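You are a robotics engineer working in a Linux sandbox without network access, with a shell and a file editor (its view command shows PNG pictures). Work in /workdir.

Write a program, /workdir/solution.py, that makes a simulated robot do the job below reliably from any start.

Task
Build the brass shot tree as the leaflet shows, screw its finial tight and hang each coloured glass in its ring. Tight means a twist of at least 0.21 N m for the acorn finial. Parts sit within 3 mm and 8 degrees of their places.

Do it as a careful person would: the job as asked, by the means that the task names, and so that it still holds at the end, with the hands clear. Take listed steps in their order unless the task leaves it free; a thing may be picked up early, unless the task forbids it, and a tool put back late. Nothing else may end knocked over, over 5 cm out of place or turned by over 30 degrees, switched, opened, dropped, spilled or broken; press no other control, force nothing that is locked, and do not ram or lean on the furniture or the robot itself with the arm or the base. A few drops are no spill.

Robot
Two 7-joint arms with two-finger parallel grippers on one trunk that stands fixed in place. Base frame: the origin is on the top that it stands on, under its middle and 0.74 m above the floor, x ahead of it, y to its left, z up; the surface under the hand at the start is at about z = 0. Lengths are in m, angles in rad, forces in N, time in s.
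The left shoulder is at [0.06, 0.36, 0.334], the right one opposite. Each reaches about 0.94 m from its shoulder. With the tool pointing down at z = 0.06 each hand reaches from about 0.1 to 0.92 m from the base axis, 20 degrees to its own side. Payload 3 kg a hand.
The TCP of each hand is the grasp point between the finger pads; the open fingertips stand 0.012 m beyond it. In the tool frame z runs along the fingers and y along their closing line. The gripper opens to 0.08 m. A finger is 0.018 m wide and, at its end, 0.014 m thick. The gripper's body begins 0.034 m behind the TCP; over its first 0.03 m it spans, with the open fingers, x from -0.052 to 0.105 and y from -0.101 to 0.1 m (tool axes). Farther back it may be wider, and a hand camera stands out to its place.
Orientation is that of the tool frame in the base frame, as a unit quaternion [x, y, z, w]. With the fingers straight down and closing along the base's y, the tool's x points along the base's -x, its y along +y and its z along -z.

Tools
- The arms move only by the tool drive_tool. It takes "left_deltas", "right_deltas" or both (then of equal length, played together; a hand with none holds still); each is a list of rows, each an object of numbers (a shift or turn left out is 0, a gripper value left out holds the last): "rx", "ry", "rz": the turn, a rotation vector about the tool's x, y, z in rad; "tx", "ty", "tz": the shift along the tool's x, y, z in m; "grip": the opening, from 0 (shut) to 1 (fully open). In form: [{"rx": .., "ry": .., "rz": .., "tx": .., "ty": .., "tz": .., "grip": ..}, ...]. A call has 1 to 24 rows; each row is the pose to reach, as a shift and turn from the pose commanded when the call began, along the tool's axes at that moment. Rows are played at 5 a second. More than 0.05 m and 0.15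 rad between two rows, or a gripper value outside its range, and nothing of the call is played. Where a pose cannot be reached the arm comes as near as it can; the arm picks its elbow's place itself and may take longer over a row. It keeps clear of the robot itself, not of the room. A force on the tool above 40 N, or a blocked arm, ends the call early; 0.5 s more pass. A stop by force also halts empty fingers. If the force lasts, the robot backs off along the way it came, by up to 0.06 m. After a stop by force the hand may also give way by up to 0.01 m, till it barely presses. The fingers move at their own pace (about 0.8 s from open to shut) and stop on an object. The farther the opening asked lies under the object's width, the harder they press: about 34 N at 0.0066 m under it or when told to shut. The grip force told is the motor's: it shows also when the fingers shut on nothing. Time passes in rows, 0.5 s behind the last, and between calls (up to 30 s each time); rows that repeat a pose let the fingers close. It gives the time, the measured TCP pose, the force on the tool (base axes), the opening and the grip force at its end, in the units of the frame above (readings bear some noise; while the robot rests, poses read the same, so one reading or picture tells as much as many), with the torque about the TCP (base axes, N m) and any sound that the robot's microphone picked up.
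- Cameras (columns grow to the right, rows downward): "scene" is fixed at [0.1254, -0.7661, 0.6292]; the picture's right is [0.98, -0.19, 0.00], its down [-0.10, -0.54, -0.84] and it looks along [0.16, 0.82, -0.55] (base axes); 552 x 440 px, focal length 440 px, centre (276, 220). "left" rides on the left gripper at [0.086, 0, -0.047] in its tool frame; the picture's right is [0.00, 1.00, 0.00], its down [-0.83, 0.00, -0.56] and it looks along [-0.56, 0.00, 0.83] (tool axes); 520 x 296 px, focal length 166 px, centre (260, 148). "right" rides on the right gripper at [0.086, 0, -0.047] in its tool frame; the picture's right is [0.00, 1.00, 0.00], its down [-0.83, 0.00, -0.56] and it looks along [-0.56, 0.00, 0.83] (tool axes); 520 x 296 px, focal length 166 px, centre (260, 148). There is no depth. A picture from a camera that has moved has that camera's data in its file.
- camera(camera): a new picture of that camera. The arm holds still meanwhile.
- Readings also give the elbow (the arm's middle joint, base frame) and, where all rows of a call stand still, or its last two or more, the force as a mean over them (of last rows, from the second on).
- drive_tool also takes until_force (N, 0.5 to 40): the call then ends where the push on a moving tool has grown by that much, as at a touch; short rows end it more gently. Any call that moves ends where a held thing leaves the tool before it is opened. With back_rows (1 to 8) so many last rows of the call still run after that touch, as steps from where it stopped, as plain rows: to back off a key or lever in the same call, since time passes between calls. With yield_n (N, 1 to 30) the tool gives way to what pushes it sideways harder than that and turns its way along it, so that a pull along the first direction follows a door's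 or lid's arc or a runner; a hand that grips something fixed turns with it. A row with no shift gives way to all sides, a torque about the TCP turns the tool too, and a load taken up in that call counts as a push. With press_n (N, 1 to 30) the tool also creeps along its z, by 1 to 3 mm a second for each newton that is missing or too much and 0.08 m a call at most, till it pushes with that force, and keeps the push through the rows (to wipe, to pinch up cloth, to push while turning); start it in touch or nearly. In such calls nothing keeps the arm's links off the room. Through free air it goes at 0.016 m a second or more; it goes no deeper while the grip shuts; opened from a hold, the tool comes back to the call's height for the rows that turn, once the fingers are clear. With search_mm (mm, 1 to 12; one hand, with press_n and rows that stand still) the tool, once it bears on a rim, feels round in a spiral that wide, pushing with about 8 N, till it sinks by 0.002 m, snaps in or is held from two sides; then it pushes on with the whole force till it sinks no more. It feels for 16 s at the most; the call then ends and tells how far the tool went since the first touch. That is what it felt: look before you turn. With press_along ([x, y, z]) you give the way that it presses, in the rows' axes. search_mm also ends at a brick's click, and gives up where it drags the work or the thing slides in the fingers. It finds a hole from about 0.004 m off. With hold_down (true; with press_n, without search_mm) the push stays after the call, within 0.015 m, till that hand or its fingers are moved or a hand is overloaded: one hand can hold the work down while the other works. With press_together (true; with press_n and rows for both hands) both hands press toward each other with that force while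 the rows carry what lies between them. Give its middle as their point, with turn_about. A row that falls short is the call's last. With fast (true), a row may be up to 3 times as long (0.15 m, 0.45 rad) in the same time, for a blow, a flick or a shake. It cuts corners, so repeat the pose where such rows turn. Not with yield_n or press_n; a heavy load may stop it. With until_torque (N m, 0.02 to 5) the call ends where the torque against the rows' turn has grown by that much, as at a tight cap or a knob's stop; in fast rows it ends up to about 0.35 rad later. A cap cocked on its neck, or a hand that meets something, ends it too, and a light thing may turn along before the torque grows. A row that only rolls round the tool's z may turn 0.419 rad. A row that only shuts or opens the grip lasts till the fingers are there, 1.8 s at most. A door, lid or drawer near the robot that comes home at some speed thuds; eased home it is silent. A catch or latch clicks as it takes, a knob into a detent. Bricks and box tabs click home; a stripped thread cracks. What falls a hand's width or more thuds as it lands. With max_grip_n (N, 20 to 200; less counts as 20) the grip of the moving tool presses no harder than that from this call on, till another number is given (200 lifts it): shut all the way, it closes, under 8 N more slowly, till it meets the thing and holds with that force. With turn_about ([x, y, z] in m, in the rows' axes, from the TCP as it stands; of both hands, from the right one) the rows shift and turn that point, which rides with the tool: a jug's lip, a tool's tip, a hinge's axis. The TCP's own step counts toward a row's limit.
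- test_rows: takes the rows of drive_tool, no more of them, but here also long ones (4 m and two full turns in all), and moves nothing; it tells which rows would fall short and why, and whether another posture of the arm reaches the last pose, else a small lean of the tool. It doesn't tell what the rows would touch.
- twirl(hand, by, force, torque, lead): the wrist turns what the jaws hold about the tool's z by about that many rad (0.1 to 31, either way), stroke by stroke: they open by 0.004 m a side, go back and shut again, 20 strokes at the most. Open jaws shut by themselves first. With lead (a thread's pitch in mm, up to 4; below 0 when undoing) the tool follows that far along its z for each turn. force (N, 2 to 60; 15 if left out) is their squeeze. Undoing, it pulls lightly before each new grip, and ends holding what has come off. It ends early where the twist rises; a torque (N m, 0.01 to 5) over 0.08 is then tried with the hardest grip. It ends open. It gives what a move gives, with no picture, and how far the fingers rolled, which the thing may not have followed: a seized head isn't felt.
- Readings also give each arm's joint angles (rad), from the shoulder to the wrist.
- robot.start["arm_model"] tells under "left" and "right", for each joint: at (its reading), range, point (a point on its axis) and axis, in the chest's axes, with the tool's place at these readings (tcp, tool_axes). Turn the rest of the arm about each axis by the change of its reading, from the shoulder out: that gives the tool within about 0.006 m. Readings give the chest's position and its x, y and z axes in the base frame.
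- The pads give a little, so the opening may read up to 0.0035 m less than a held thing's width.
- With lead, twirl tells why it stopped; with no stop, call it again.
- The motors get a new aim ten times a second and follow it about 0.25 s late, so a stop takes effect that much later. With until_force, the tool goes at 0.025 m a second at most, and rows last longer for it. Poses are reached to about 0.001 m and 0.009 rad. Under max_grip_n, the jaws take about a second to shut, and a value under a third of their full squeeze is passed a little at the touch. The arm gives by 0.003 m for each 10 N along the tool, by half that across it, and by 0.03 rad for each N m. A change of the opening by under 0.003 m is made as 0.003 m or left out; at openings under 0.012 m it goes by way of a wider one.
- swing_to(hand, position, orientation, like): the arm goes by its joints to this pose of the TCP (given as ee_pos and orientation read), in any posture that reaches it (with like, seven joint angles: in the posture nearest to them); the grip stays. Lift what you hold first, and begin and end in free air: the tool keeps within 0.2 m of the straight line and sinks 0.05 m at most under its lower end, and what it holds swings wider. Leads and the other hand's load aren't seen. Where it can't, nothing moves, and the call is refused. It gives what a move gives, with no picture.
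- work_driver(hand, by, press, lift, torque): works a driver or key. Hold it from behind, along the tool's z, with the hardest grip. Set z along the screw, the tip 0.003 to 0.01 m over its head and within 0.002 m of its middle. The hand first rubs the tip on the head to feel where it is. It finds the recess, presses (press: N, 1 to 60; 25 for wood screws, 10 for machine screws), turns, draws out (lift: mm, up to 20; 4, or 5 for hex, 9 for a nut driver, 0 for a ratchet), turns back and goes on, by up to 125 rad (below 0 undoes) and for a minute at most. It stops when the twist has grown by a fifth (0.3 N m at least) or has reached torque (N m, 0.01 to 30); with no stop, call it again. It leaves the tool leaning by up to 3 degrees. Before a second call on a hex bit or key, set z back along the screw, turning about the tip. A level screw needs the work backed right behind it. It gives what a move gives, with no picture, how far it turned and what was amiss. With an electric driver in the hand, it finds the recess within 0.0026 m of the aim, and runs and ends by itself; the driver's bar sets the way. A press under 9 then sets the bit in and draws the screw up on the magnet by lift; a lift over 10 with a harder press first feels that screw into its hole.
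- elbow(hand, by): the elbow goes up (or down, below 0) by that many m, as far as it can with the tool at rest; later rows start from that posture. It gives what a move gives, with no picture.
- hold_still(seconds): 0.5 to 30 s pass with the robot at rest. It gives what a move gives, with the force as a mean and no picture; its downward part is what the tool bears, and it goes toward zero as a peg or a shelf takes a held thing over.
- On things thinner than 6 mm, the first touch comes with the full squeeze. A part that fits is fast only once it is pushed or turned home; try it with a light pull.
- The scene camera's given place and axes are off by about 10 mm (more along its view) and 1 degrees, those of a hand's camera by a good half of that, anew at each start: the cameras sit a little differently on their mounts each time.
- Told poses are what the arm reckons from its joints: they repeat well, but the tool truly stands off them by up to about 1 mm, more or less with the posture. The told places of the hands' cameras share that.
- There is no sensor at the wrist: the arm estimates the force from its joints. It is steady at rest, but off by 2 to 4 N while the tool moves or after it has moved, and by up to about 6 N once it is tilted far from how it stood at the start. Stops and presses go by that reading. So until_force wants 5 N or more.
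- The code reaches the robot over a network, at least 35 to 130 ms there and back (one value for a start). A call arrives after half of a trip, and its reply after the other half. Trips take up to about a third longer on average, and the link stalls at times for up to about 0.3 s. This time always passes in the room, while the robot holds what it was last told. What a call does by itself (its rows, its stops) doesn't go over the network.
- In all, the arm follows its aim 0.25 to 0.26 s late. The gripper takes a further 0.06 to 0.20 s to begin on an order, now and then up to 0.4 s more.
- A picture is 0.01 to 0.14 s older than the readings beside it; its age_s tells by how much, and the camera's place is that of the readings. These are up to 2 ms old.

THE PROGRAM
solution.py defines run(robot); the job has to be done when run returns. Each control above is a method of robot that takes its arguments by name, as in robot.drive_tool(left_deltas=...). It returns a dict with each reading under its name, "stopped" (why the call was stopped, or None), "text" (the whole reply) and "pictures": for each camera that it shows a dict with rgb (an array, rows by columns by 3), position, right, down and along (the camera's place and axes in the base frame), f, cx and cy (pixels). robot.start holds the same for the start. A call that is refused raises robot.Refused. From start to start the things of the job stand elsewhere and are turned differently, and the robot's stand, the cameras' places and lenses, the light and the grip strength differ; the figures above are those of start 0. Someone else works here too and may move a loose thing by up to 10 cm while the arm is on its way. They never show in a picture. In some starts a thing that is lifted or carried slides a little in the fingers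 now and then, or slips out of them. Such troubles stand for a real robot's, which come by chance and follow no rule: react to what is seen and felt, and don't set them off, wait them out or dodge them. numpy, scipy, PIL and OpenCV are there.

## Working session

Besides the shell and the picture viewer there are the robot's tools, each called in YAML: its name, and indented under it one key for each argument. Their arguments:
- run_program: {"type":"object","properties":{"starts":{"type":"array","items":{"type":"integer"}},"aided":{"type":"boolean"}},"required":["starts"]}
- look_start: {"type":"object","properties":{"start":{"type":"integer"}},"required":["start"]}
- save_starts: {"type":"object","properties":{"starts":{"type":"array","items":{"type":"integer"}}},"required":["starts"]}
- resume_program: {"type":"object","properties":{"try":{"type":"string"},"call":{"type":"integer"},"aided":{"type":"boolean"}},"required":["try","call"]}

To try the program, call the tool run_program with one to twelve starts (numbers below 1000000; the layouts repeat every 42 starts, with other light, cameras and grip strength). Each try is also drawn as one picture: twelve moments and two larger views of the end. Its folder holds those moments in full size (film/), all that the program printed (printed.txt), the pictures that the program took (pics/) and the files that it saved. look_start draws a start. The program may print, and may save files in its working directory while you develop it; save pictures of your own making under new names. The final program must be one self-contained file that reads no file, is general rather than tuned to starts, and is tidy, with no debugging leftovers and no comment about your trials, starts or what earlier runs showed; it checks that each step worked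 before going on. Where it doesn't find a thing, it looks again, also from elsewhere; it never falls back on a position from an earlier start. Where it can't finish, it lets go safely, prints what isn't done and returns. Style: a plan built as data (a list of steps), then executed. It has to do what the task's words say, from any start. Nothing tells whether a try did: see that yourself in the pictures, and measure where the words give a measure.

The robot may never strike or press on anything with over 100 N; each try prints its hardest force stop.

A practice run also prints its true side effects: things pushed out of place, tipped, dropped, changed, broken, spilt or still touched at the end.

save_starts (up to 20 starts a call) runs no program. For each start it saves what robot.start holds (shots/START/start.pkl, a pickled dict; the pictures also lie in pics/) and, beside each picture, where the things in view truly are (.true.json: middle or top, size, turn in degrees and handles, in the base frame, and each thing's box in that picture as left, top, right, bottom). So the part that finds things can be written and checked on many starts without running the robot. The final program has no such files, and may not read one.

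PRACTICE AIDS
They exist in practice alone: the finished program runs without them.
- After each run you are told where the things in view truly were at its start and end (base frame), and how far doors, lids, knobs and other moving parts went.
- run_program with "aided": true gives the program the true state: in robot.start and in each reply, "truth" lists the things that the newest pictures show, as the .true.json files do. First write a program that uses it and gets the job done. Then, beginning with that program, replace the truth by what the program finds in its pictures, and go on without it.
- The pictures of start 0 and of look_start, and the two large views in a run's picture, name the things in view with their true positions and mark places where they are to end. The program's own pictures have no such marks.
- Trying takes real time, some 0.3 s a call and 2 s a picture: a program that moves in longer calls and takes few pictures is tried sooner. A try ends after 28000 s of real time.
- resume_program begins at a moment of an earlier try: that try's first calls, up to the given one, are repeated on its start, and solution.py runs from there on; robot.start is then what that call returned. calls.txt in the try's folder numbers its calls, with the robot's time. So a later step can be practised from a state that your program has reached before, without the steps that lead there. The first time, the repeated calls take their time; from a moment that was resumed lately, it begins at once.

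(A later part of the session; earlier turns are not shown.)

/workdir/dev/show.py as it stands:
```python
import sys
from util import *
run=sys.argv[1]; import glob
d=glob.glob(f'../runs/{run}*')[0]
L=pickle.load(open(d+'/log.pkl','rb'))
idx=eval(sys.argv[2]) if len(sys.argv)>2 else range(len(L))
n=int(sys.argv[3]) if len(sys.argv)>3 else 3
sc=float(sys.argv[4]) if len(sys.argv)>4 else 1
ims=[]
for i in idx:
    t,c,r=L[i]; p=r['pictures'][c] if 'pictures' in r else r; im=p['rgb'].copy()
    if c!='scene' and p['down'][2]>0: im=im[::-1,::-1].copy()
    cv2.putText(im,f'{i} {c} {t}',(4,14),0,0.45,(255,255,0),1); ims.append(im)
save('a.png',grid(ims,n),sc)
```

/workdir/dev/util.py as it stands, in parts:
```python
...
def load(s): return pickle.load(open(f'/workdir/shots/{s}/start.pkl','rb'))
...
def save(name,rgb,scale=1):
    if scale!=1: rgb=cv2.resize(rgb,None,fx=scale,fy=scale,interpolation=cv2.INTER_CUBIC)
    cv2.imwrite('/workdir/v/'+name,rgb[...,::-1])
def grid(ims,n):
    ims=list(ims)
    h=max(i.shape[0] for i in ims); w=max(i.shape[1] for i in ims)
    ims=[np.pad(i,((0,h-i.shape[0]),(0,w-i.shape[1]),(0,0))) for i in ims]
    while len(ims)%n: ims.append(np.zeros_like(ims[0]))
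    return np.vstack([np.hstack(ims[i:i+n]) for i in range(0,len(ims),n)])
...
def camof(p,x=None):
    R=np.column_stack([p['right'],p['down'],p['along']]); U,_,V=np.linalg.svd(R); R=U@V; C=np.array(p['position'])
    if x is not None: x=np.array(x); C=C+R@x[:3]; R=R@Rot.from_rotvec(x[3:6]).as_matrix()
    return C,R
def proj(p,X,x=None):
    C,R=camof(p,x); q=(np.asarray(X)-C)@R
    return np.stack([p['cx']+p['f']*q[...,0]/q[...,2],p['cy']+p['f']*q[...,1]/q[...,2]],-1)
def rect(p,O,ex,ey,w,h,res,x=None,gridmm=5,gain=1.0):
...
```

View /workdir/v/a.png

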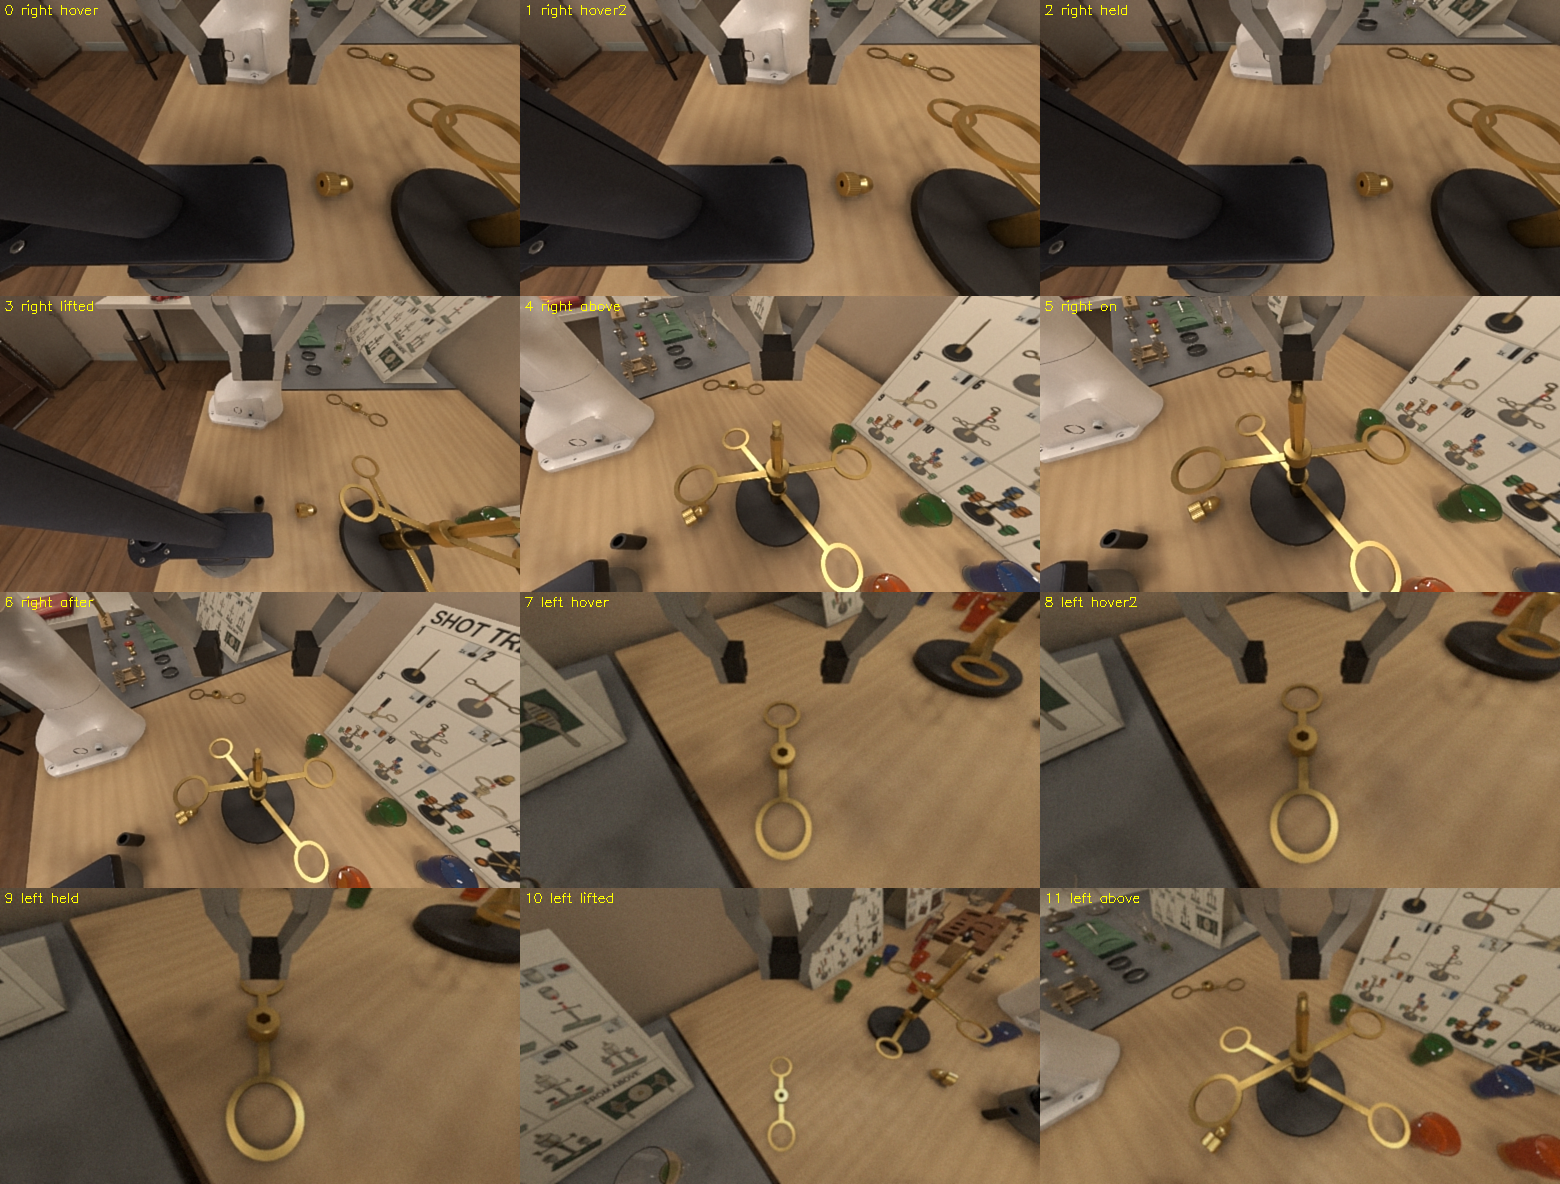

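```bash
cd /workdir/dev; python3 -c "
from util import *
L=pickle.load(open('../runs/015_start3/log.pkl','rb'))
P=[r['pictures'][c] for t,c,r in L]
def ray(i,u,v):
    p=P[i]; u=520-u; v=296-v; C,R=camof(p,[-0.0003,-0.0025,0.0027,0,-0.012,0.003] if L[i][1]=='right' else None); d=R@np.array([(u-p['cx'])/p['f'],(v-p['cy'])/p['f'],1]); return C,d/np.linalg.norm(d)
def tri(*o):
    A=0;b=0
    for k in o:
        C,d=ray(*k); M=np.eye(3)-np.outer(d,d); A=A+M; b=b+M@C
    X=np.linalg.solve(A,b); return np.round(X,3),[round(float(np.linalg.norm(np.cross(X-ray(*k)[0],ray(*k)[1]))),4) for k in o]
print('corner far',tri((0,288,165),(3,273,513-296),(4,608-520,561-296)))
print('corner near',tri((0,295,259),(3,274,556-296)))
print('pole front foot',tri((0,183,198),(3,225,531-296)))
ims=[rect(P[i],[0,0,0],[1,0,0],[0,0,1],(-0.2,0.15),(-0.03,0.4),0.001,[-0.0003,-0.0025,0.0027,0,-0.012,0.003] if i<7 else None,gridmm=50,gain=2) for i in (0,3,10)]
p=load(12)['pictures']['scene']; ims.append(rect(p,[0,0,0],[1,0,0],[0,0,1],(-0.2,0.15),(-0.03,0.6),0.001,gridmm=50,gain=1.5))
p=load(10)['pictures']['scene']; ims.append(rect(p,[0,0,0],[1,0,0],[0,0,1],(-0.2,0.15),(-0.03,0.6),0.001,gridmm=50,gain=1.5))
save('a.png',grid(ims,5))
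for s in (3,4,12): print(load(s)['chest position'], load(s)['arm_model']['left']['point'][1])
print(load(3)['arm_model'])
"
```

```text
corner far (array([0.077, 0.026, 0.094]), [0.005, 0.0018, 0.0067])
corner near (array([ 0.075, -0.024,  0.096]), [0.0, 0.0])
pole front foot (array([0.011, 0.005, 0.102]), [0.0013, 0.0013])
[0.0002, 0.0002, 0.3342] [0.06, 0.36, 0.0]
[-0.0001, -0.0002, 0.3339] [0.06, 0.36, 0.0]
[0.0001, -0.0, 0.3339] [0.06, 0.36, 0.0]
{'left': {'at': [0.10996, -0.33126, 0.09268, 2.49495, 0.0363, 0.97686, 0.17785], 'range': [[-2.86234, 2.86234], [-1.72788, 1.72788], [-2.86234, 2.86234], [0.10472, 3.03687], [-2.86234, 2.86234], [-0.57596, 3.12414], [-3.64774, 2.07694]], 'point': [[0.06, 0.36, 0.0], [0.06, 0.36, 0.0], [-0.0422, 0.3713, 0.2989], [0.0342, 0.3552, 0.3256], [0.3923, 0.2879, 0.179], [0.3923, 0.2879, 0.179], [0.479, 0.2724, 0.072]], 'axis': [[0.0, 0.0, -1.0], [0.1098, 0.994, 0.0], [0.3233, -0.0357, -0.9456], [0.1964, 0.9801, 0.0301], [-0.8158, 0.1463, 0.5596], [0.1765, 0.9843, 0.0001], [0.0, -0.0001, 1.0]], 'slides': [False, False, False, False, False, False, False], 'tcp': [0.479, 0.2724, -0.028], 'tool_axes': [[-1.0, -0.0003, 0.0], [-0.0003, 1.0, 0.0001], [0.0, 0.0001, -1.0]]}, 'right': {'at': [0.21764, -0.06999, 0.10315, 2.10574, 0.00785, 1.10532, 0.3159], 'range': [[-2.86234, 2.86234], [-1.72788, 1.72788], [-2.86234, 2.86234], [0.10472, 3.03687], [-2.86234, 2.86234], [-0.57596, 3.12414], [-3.64774, 2.07694]], 'point': [[0.06, -0.36, 0.0], [0.06, -0.36, 0.0], [0.0384, -0.3648, 0.3153], [0.1165, -0.3388, 0.321], [0.4776, -0.2197, 0.2224], [0.4776, -0.2197, 0.2224], [0.5612, -0.1923, 0.1154]], 'axis': [[0.0, 0.0, 1.0], [-0.2158, 0.9764, 0.0], [-0.0682, -0.0151, 0.9976], [-0.315, 0.9491, -0.0072], [0.8492, 0.2785, -0.4488], [-0.3117, 0.9502, -0.0003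], [0.0002, -0.0002, -1.0]], 'slides': [False, False, False, False, False, False, False], 'tcp': [0.5612, -0.1923, 0.0154], 'tool_axes': [[-1.0, -0.0012, -0.0002], [-0.0012, 1.0, -0.0002], [0.0002, -0.0002, -1.0]]}}
```

View /workdir/v/a.png

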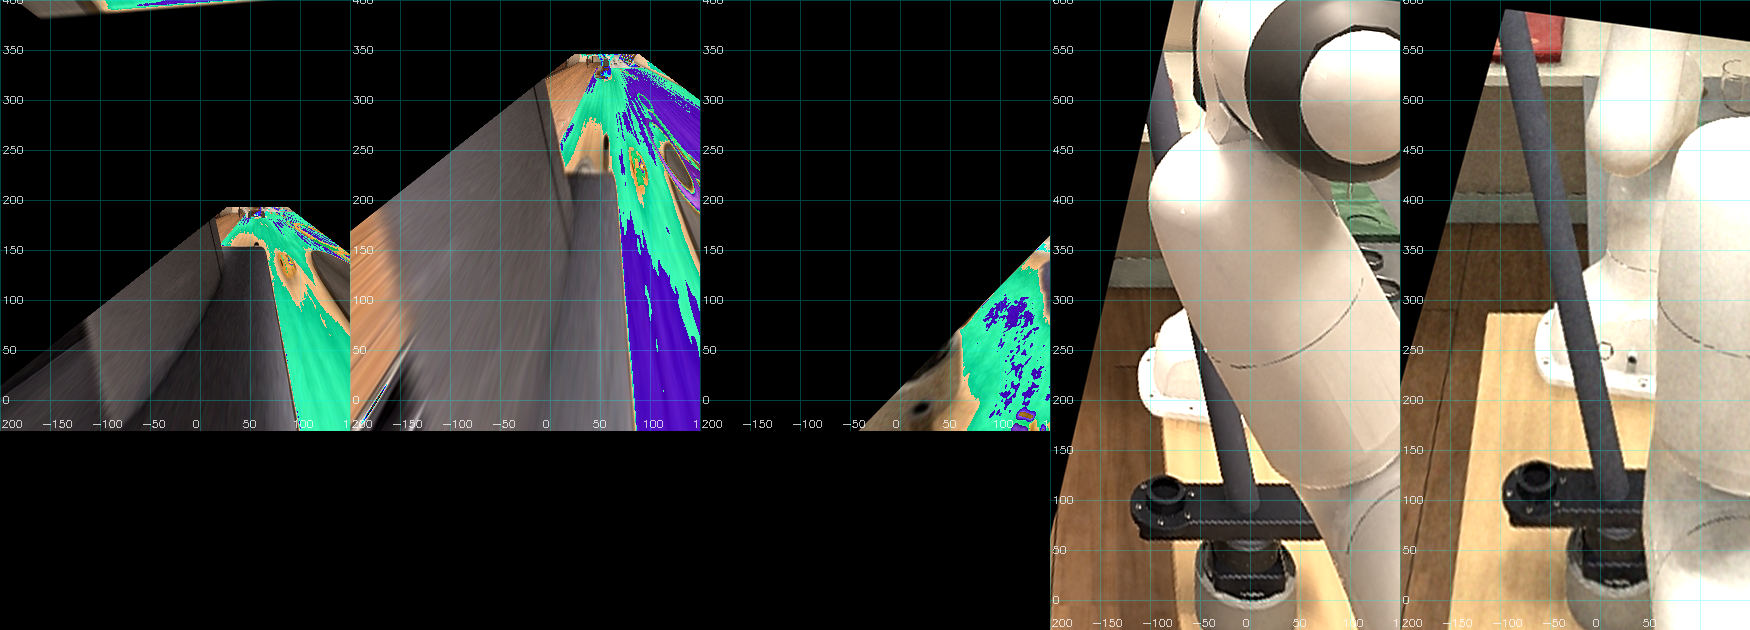

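```bash
mkdir -p /workdir/dev/src; cd /workdir/dev/src; cat > a_head.py <<'EOF'
"""Builds the brass shot tree, tightens its finial and hangs the six glasses."""
from dataclasses import dataclass, field, replace
from itertools import product

import cv2
import numpy as np
from scipy import ndimage
from scipy.optimize import least_squares
from scipy.spatial.transform import Rotation

HANDS = ('left', 'right')
UP = np.array([0., 0., 1.])
rad = np.radians


class Trouble(Exception):
    """A step did not go as planned."""


# ------------------------------------------------------------------ geometry

def turn(vector):
    return Rotation.from_rotvec(vector).as_matrix()


def rotvec(matrix):
    return Rotation.from_matrix(matrix).as_rotvec()


def heading(angle):
    return np.stack([np.cos(angle), np.sin(angle), 0. * angle], -1)


def bearing(vector):
    return np.arctan2(vector[..., 1], vector[..., 0])


def unit(vector):
    return vector / np.linalg.norm(vector, axis=-1, keepdims=True)


def wrap(angle, period=2 * np.pi):
    return (angle + period / 2) % period - period / 2


def at_height(point, z):
    return np.array([point[0], point[1], z])


def apart(a, b):
    """Level distance between points."""
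    return np.linalg.norm((np.asarray(a)[..., :2] - np.asarray(b)[..., :2]), axis=-1)


def tool_axes(yaw, tilt=0.):
    """Fingers down, swung by tilt about their closing line; over 0 the camera is underneath."""
    c, s, ct, st = np.cos(yaw), np.sin(yaw), np.cos(tilt), np.sin(tilt)
    return np.array([[-c * ct, -s, c * st], [-s * ct, c, s * st], [-st, 0., -ct]])


@dataclass
class Pose:
    p: np.ndarray
    R: np.ndarray = field(default_factory=lambda: np.eye(3))

    def __matmul__(self, other):
        return Pose(self.p + self.R @ other.p, self.R @ other.R)

    def inverse(self):
        return Pose(-self.R.T @ self.p, self.R.T)

    def carry(self, points):
        return points @ self.R.T + self.p

    def shifted(self, by):
        return Pose(self.p + by, self.R)

    def at_height(self, z):
        return Pose(at_height(self.p, z), self.R)

    def toward(self, other, step, angle):
        """Poses on the straight way to another one, that one included."""
        swing = rotvec(self.R.T @ other.R)
        n = int(max(np.linalg.norm(other.p - self.p) / step, np.linalg.norm(swing) / angle)) + 1
        return [Pose(self.p + (other.p - self.p) * k / n, self.R @ turn(swing * k / n))
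                for k in range(1, n + 1)]
EOF
cat > b_chain.py <<'EOF'


# ---------------------------------------------------------------- kinematics

class Chain:
    """One arm's kinematics and bulk, for many postures at once."""

    REST = np.array([0., -0.2, 0., 2.2, 0., 1.2, -0.7])
    WEIGHT = np.array([0.2, 0.3, 0.6, 0.3, 0.4, 0.3, 0.08])

    def __init__(self, model, chest):
        self.at = np.array(model['at'])
        self.low, self.high = np.array(model['range']).T
        self.point = np.array(model['point']) + chest
        self.axis = unit(np.array(model['axis']))
        self.tool = Pose(np.array(model['tcp']) + chest, turn(rotvec(np.array(model['tool_axes']).T)))
        self.cross = np.array([np.cross(np.eye(3), a) for a in self.axis])
        self.shoulder, _, upper, elbow, wrist, _, flange = self.point
        along = self.axis[4] * np.sign(self.axis[4] @ (wrist - elbow))
        head, side, z = flange - 0.107 * self.tool.R[:, 2], self.axis[5], self.tool.R[:, 2]
        bulk = [(1, (self.shoulder + upper) / 2, 0.065), (2, upper, 0.065),
                (2, elbow + 0.055 * self.axis[3], 0.062), (3, elbow - 0.055 * self.axis[3], 0.062),
                (3, wrist - 0.31 * along, 0.062), (4, wrist - 0.24 * along, 0.062),
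                (4, wrist - 0.17 * along + 0.05 * side, 0.052), (4, wrist - 0.11 * along + 0.085 * side, 0.042),
                (4, wrist - 0.055 * along + 0.085 * side, 0.046), (4, wrist + 0.085 * side, 0.056),
                (4, wrist + 0.035 * side, 0.056), (5, wrist, 0.054), (5, (wrist + head) / 2, 0.054),
                (5, head, 0.052), (5, head - 0.045 * z, 0.05), (5, head + 0.04 * z, 0.048)]
        self.link, self.centre, self.radius = (np.array(column) for column in zip(*bulk))

    def links(self, q):
        R, t, frames = np.eye(3), np.zeros((len(q), 3)), []
        for angle, K, point in zip((q - self.at).T[:, :, None, None], self.cross, self.point):
            turned = R @ (np.eye(3) + np.sin(angle) * K + (1 - np.cos(angle)) * (K @ K))
            R, t = turned, t + (R - turned) @ point
            frames.append((R, t))
        return tuple(np.stack(column, 1) for column in zip(*frames))

    def forward(self, q):
        """TCP, tool axes and Jacobian."""
        R, t = self.links(q)
        tcp = R[:, 6] @ self.tool.p + t[:, 6]
        axis = np.einsum('njab,jb->nja', R, self.axis)
        point = np.einsum('njab,jb->nja', R, self.point) + t
        jacobian = np.concatenate([np.cross(axis, tcp[:, None] - point), axis], 2)
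        return tcp, R[:, 6] @ self.tool.R, jacobian.transpose(0, 2, 1)

    def balls(self, q):
        R, t = self.links(q)
        return np.einsum('njab,jb->nja', R[:, self.link], self.centre) + t[:, self.link]

    def follow(self, q, p, R, rounds=3, damping=1e-4):
        """Moves the joints as little as possible toward poses; tells which were reached."""
        for k in range(rounds + 1):
            tcp, axes, J = self.forward(q)
            error = np.concatenate([p - tcp, rotvec(R @ axes.transpose(0, 2, 1))], 1)
            if k < rounds:
                Jt = J.transpose(0, 2, 1)
                step = (Jt @ np.linalg.solve(J @ Jt + damping * np.eye(6), error[..., None]))[..., 0]
                step /= np.maximum(1, np.abs(step).max(1, keepdims=True) / 0.5)
                q = np.clip(q + step, self.low, self.high)
        return q, np.abs(error).max(1) < 2e-3

    def seeds(self, p, R):
        """Eight postures for each pose from which to solve."""
        azimuth = bearing(p - self.shoulder)
        sense = self.axis[0, 2]
        roll = sense * wrap(azimuth - bearing(R[:, :, 1]) + np.pi / 2)
        q = np.tile(self.REST, (len(p), 8, 1))
        q[:, :, 2] = [0, 0, 0.5, -0.5, 1., -1., 0.3, -0.3]
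        q[:, :, 4] = [0, 0, 0, 0, 0, 0, 1.3, -1.3]
        q[:, :, 0] = sense * azimuth[:, None] - 0.9 * q[:, :, 2]
        q[:, :, 6] = self.REST[6] + wrap(roll - self.REST[6])[:, None]
        q[:, 1, 6] = 2 * self.REST[6] - q[:, 1, 6]
        return np.clip(q, self.low + 0.1, self.high - 0.1)

    def strain(self, q):
        """How awkward postures are."""
        margin = np.minimum(q - self.low, self.high - q).min(-1)
        return (q - self.REST) ** 2 @ self.WEIGHT + 40 * np.maximum(0.22 - margin, 0) + 99 * (margin < 0.04)
EOF
cd ..; cat > t_body.py <<'EOF'
from util import *
exec(open('src/a_head.py').read()+open('src/b_chain.py').read())
HAND=[((-.024,-.104,-.06),(.024,.104,-.034)),((-.033,-.104,-.1),(.033,.104,-.06)),((-.053,-.022,-.09),(0,.022,-.043)),((.07,-.018,-.085),(.107,.018,-.045)),((0,-.01,-.09),(.09,.01,-.07)),((-.045,-.045,-.16),(.045,.045,-.1)),((-.09,-.03,-.15),(0,.03,-.11))]
ims=[]
for s in (10,12,32,34,1,8):
    st=load(s); p=st['pictures']['scene']; k=1.0; im=p['rgb'].copy(); C,Rc=camof(p)
    for h in HANDS:
        ch=Chain(st['arm_model'][h],np.array(st['chest position'])); q=np.array(st[h+'_joint angles'])[None]
        for c,r in zip(ch.balls(q)[0],ch.radius):
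            d=(c-C)@Rc
            if d[2]>0.1:
                a=np.linspace(0,6.3,40); n=unit(c-C); e1=unit(np.cross(n,UP)); e2=np.cross(n,e1)
                cv2.polylines(im,[proj(p,c+r*(np.outer(np.cos(a),e1)+np.outer(np.sin(a),e2))).astype(np.int32)],True,(255,0,0) if h=='left' else (0,200,0),1)
        t,R,_=ch.forward(q); T=Pose(t[0],R[0])
        for lo,hi in HAND:
            V=np.array(list(product(*zip(lo,hi)))); u=proj(p,T.carry(V)).astype(int)
            for i in range(8):
                for j in (1,2,4):
                    if i&j==0: cv2.line(im,tuple(u[i]),tuple(u[i|j]),(0,0,255),1)
    ims.append(im)
save('a.png',grid(ims,3))
EOF
python3 t_body.py
```

```text
(no output)
```

View /workdir/v/a.png

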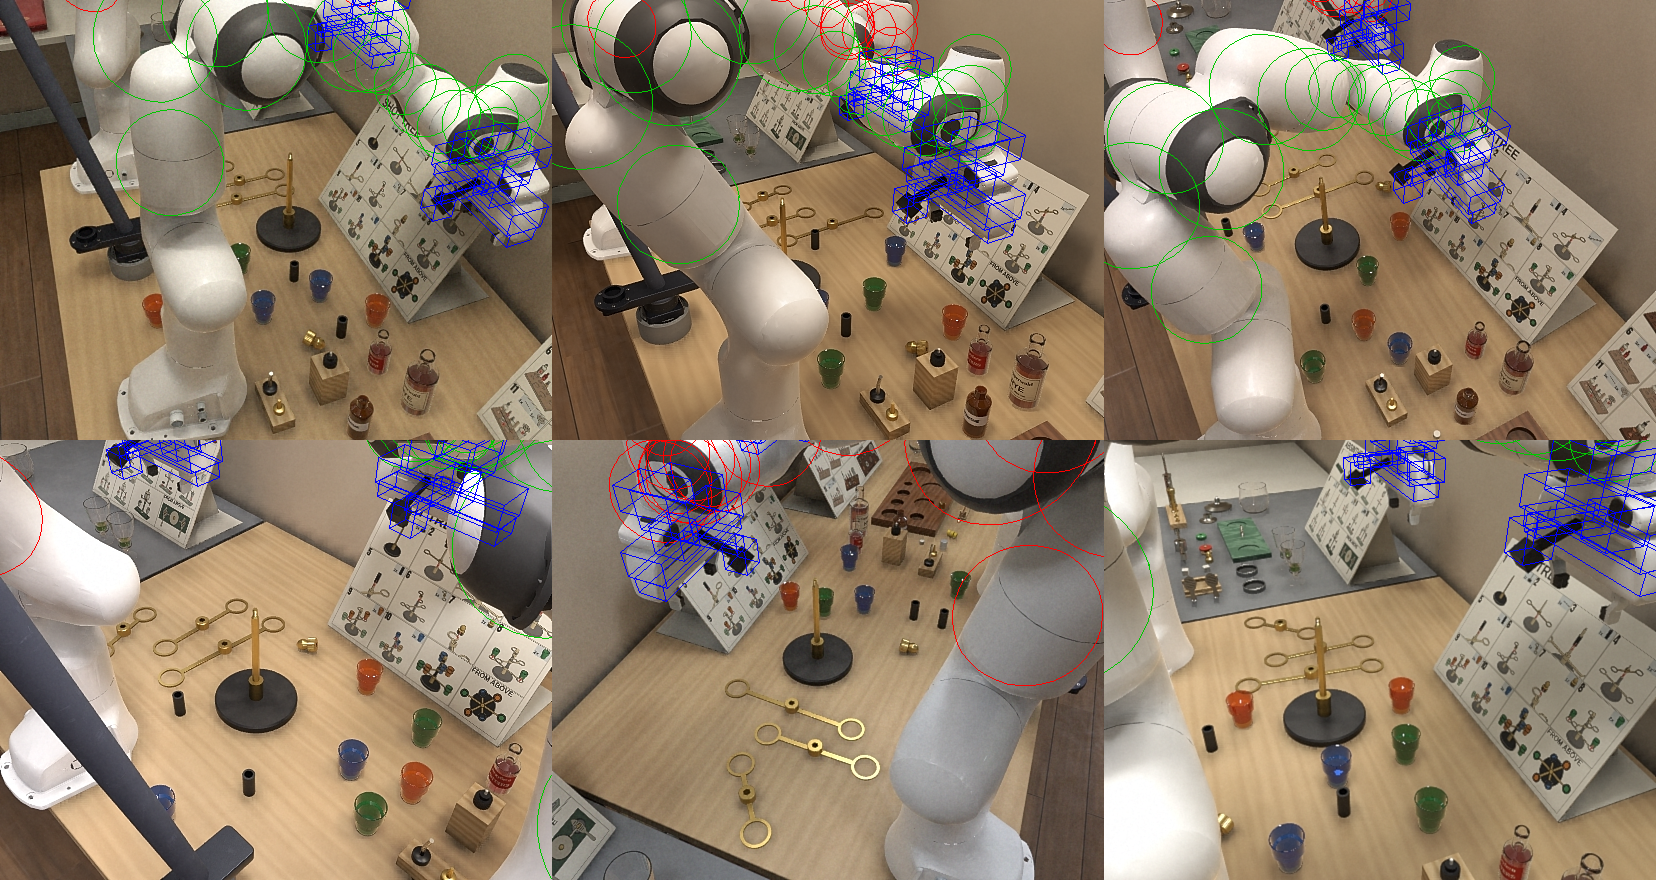

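```bash
cd /workdir/dev; ls ../runs/00[4-8]*/log.pkl; python3 - <<'EOF'
import pickle
for r in ('004','005','006','007','008','010'):
    try:
        L=pickle.load(open(f'../runs/{r}_start3/log.pkl','rb')); print(r,[(i,t,c) for i,(t,c,_) in enumerate(L)])
    except Exception as e: print(r,e)
EOF
python3 show.py 010 "[4,5,6,7,8,9]" 3
```

```text
../runs/005_start3/log.pkl
../runs/006_start3/log.pkl
../runs/007_start3/log.pkl
004 [Errno 2] No such file or directory: '../runs/004_start3/log.pkl'
005 [(0, 'leaflet', 'right'), (1, 'leaflet', 'right'), (2, 'leaflet', 'right'), (3, 'leaflet', 'right'), (4, 'leaflet', 'right'), (5, 'leaflet', 'right'), (6, 'stand', 'right'), (7, 'stand', 'right'), (8, 'stand', 'right'), (9, '', 'scene'), (10, 'arm', 'left'), (11, 'arm', 'left'), (12, 'arm', 'left')]
006 [(0, 'cal', 'right'), (1, 'cal', 'right'), (2, 'cal', 'right'), (3, 'cal', 'right'), (4, 'cal', 'right'), (5, 'cal', 'right'), (6, 'post', 'right'), (7, 'post', 'right'), (8, 'post', 'right'), (9, 'post', 'right'), (10, 'post', 'right'), (11, 'posttop', 'right'), (12, 'posttop', 'right'), (13, 'part', 'right'), (14, 'part', 'right'), (15, 'part', 'right'), (16, 'part', 'right'), (17, 'fin', 'right'), (18, 'fin', 'right'), (19, 'fin', 'right'), (20, '', 'scene')]
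007 [(0, '', 'left'), (1, 'held', 'left'), (2, 'held', 'left'), (3, '', 'left'), (4, '', 'right'), (5, '', 'left'), (6, '', 'right'), (7, '', 'left'), (8, '', 'right'), (9, '', 'right'), (10, '', 'right')]
008 [Errno 2] No such file or directory: '../runs/008_start3/log.pkl'
010 [(0, 'hover', 'right'), (1, 'held', 'right'), (2, 'lifted', 'right'), (3, '', 'right'), (4, '', 'scene'), (5, '', 'left'), (6, '', 'left'), (7, '', 'scene'), (8, '', 'left'), (9, '', 'left'), (10, '', 'left'), (11, '', 'left'), (12, '', 'left'), (13, '', 'scene')]
```

View /workdir/v/a.png

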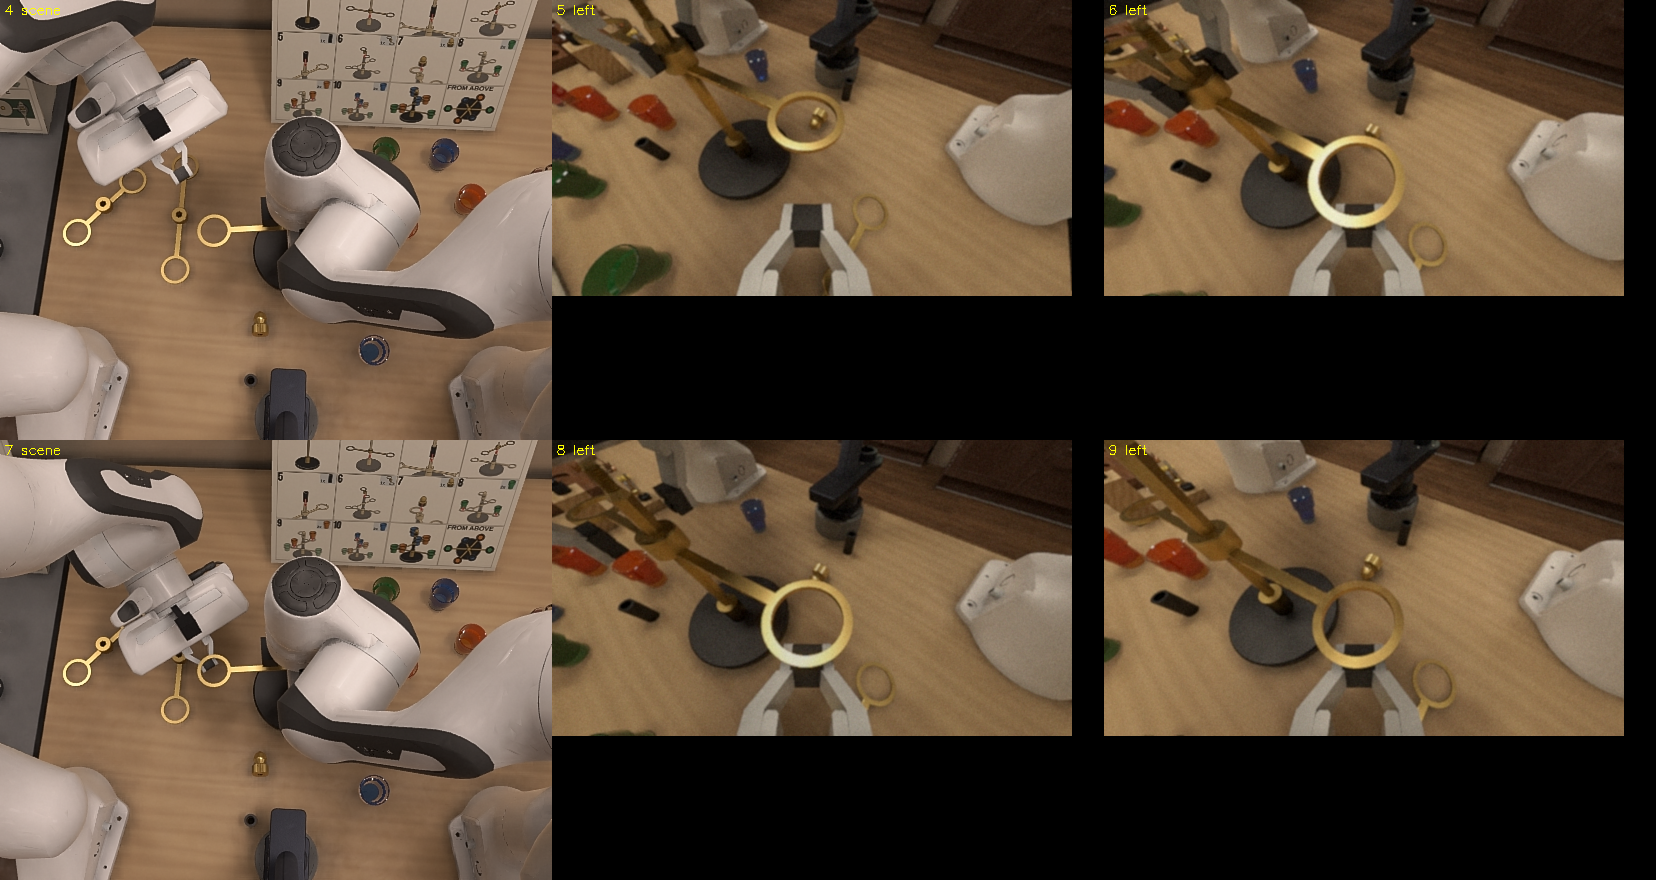

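```bash
cd /workdir/dev; cat > t_body.py <<'EOF'
from util import *
exec(open('src/a_head.py').read()+open('src/b_chain.py').read())
HAND=[((-.024,-.104,-.06),(.024,.104,-.034)),((-.033,-.104,-.1),(.033,.104,-.06)),((-.053,-.022,-.09),(0,.022,-.043)),((.07,-.018,-.085),(.107,.018,-.045)),((-.045,-.045,-.16),(.045,.045,-.1))]
def over(p,reads,st,k=2):
    im=cv2.resize(p['rgb'],None,fx=k,fy=k,interpolation=cv2.INTER_CUBIC); C,Rc=camof(p)
    for h in HANDS:
        ch=Chain(st['arm_model'][h],np.array(st['chest position'])); q=np.array(reads[h+'_joint angles'])[None]
        for c,r in zip(ch.balls(q)[0],ch.radius):
            d=(c-C)@Rc
            if d[2]>0.1:
                a=np.linspace(0,6.3,40); n=unit(c-C); e1=unit(np.cross(n,UP)); e2=np.cross(n,e1)
                cv2.polylines(im,[(k*proj(p,c+r*(np.outer(np.cos(a),e1)+np.outer(np.sin(a),e2)))).astype(np.int32)],True,(255,0,0) if h=='left' else (0,200,0),1)
        t,R,_=ch.forward(q); T=Pose(t[0],R[0])
        for lo,hi in HAND:
            V=np.array(list(product(*zip(lo,hi)))); u=(k*proj(p,T.carry(V))).astype(int)
            if ((T.carry(V)-C)@Rc)[:,2].min()<0.05: continue
            for i in range(8):
                for j in (1,2,4):
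                    if i&j==0: cv2.line(im,tuple(u[i]),tuple(u[i|j]),(0,0,255),1)
        for ax,col in zip(np.eye(3),[(255,0,0),(0,255,0),(0,0,255)]):
            u=(k*proj(p,T.carry(np.array([[0,0,-.13],ax*.09+[0,0,-.13]])))).astype(int); cv2.line(im,tuple(u[0]),tuple(u[1]),col,2)
    return im
L=pickle.load(open('../runs/010_start3/log.pkl','rb')); M=pickle.load(open('../runs/010_start3/moves.pkl','rb'))
ims=[]
for i in (4,):
    r=L[i][2]; m=[m for m in M if m['clock']==r['clock']][0]; ims.append(over(r['pictures']['scene'],m,load(3))[:800,:1000])
st=load(32); ims.append(over(st['pictures']['scene'],st,st)[:800,300:1000])
save('a.png',np.hstack(ims))
EOF
python3 t_body.py
```

```text
Traceback (most recent call last):
  File "/workdir/dev/t_body.py", line 26, in <module>
    r=L[i][2]; m=[m for m in M if m['clock']==r['clock']][0]; ims.append(over(r['pictures']['scene'],m,load(3))[:800,:1000])
                                              ~^^^^^^^^^
KeyError: 'clock'
```

View /workdir/v/a.png

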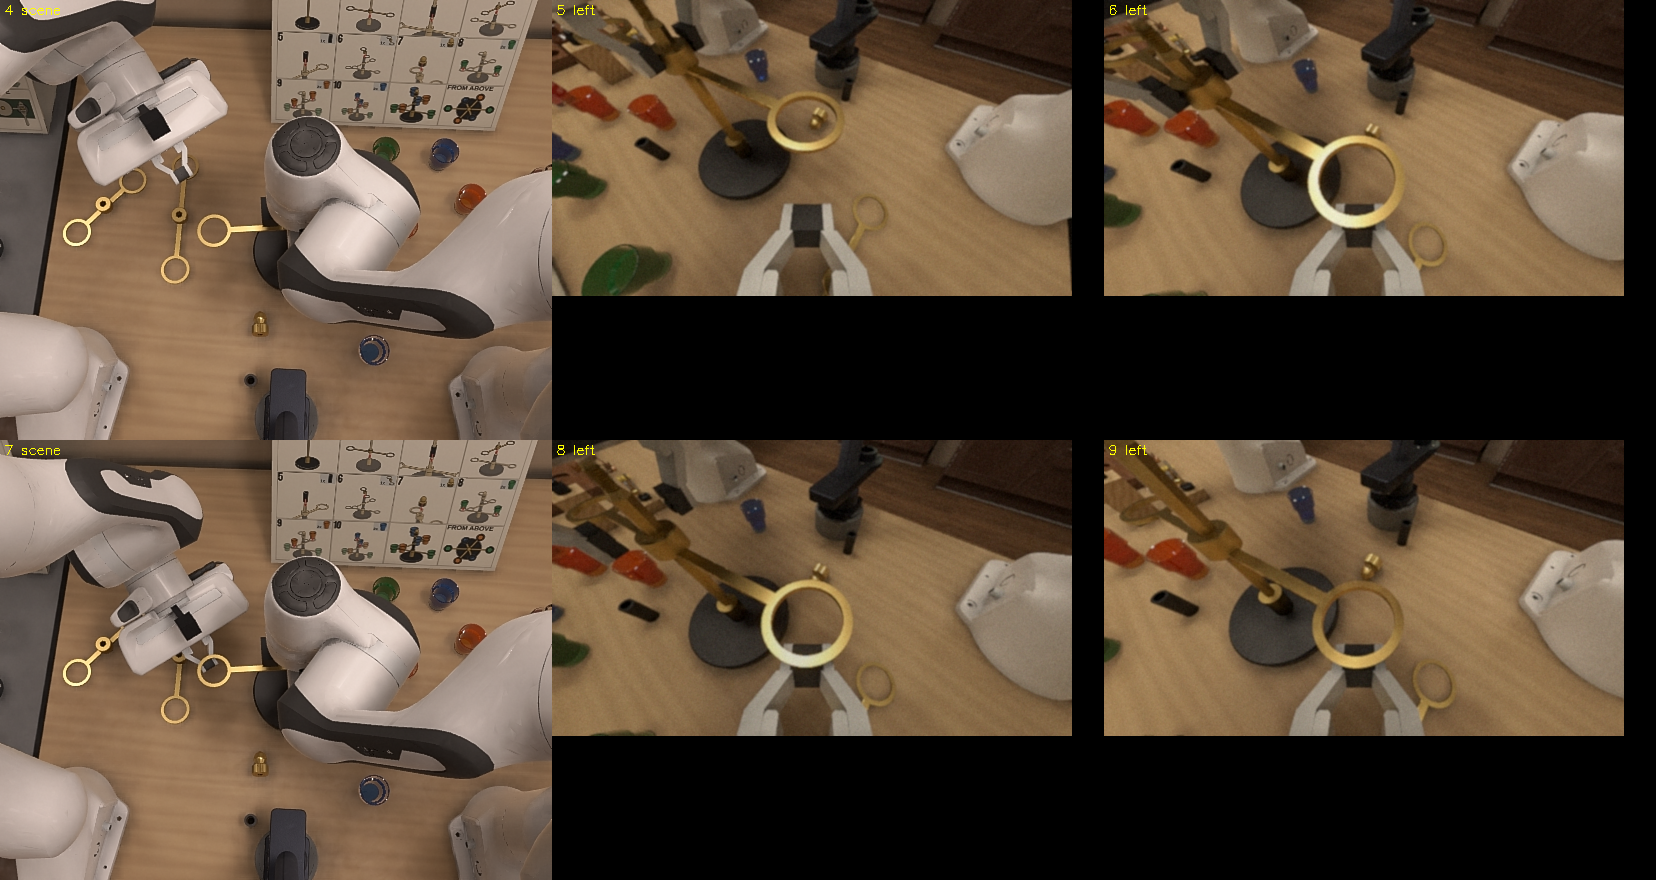

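```bash
cd /workdir/dev; grep -n camera ../runs/010_start3/calls.txt | head -6; sed -i "s/m=\[m for m in M if m\['clock'\]==r\['clock'\]\]\[0\]/m=M[int([l for l in open('..\/runs\/010_start3\/calls.txt') if 'camera' in l and l[0].isdigit()][i].split()[0])-1]/" t_body.py; python3 t_body.py && echo ok
```

```text
4:4 7.6 s camera
7:7 10.1 s camera
9:9 12.4 s camera
13:13 20.9 s camera
16:16 28.9 s camera
18:18 30.1 s camera
ok
```

View /workdir/v/a.png

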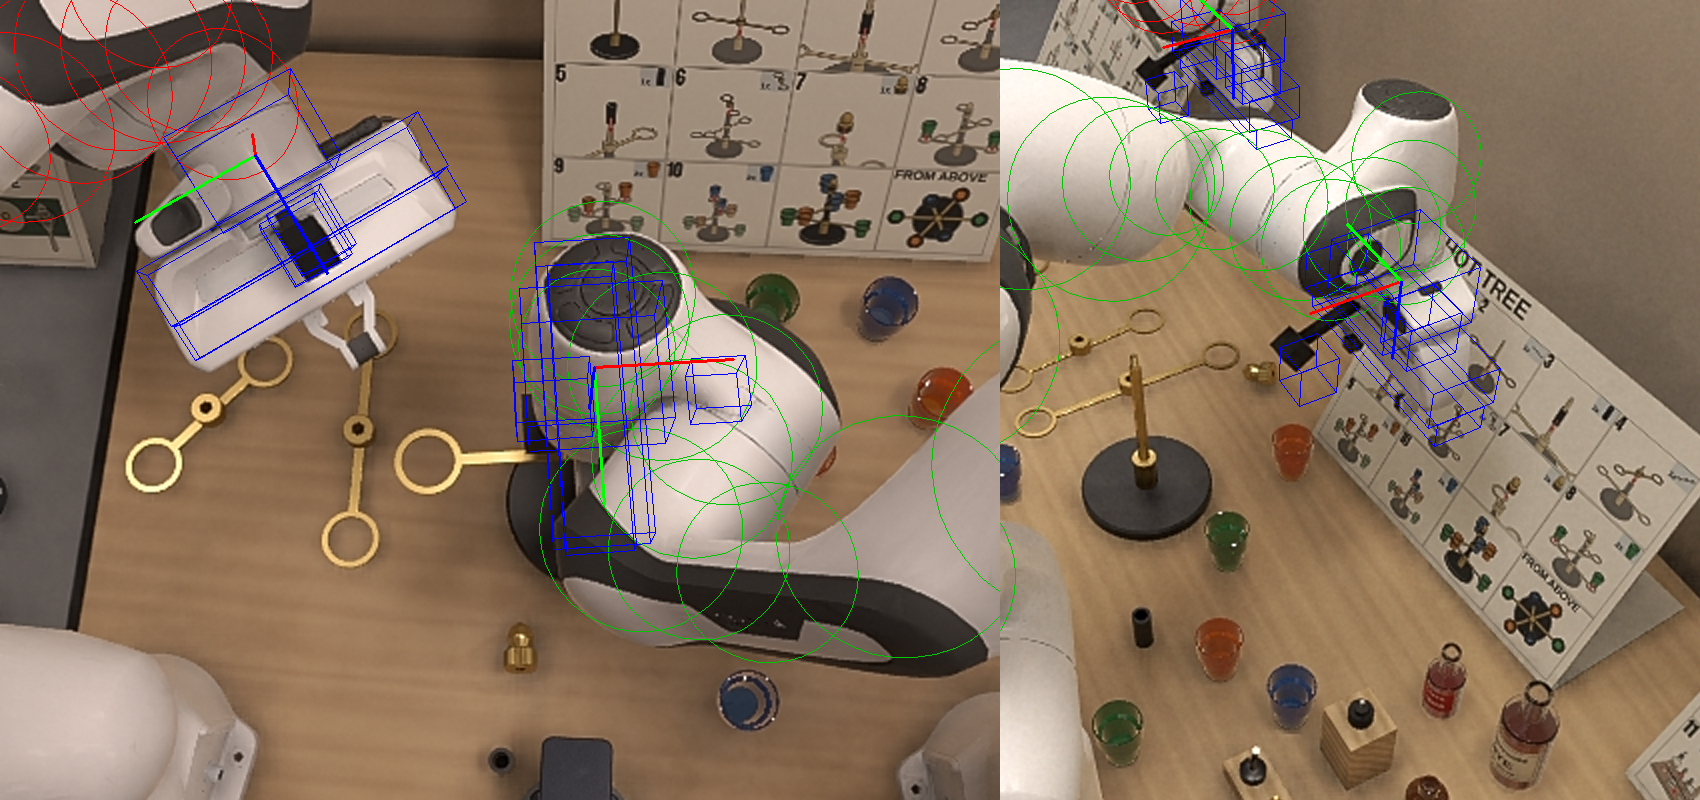

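```bash
cd /workdir/dev; python3 - <<'EOF'
from util import *
L=pickle.load(open('../runs/006_start3/log.pkl','rb')); P=[r['pictures'][c] if 'pictures' in r else r for t,c,r in L]
x=[-0.0003,-0.0025,0.0027,0,-0.012,0.003]
for i in range(6,20): print(i,L[i][0],np.round(P[i]['position'],3),np.round(P[i]['along'],2))
save('a.png',grid([P[i]['rgb'] if P[i]['down'][2]<0 else P[i]['rgb'][::-1,::-1] for i in (6,7,11,12,13,14,15,16,17,18,19)],3))
EOF
```

```text
6 post [ 0.28  -0.055  0.215] [0. 1. 0.]
7 post [ 0.288 -0.055  0.216] [-0.17  0.98 -0.  ]
8 post [ 0.297 -0.052  0.214] [-0.34  0.94  0.  ]
9 post [ 0.309 -0.09   0.199] [-0.34  0.94  0.  ]
10 post [ 0.337 -0.165  0.129] [-0.34  0.94  0.01]
11 posttop [ 0.279 -0.004  0.296] [ 0.    0.09 -1.  ]
12 posttop [ 0.279 -0.004  0.28 ] [ 0.   0.1 -1. ]
13 part [ 0.278 -0.126  0.127] [ 0.56  0.   -0.83]
14 part [ 0.338 -0.126  0.127] [ 0.56  0.   -0.83]
15 part [ 0.292 -0.305  0.137] [ 0.56  0.   -0.83]
16 part [ 0.252 -0.306  0.137] [ 0.56  0.   -0.83]
17 fin [ 0.146 -0.036  0.146] [ 0.04  0.56 -0.83]
18 fin [ 0.146 -0.036  0.087] [ 0.04  0.56 -0.83]
19 fin [0.146 0.004 0.087] [ 0.04  0.56 -0.83]
```

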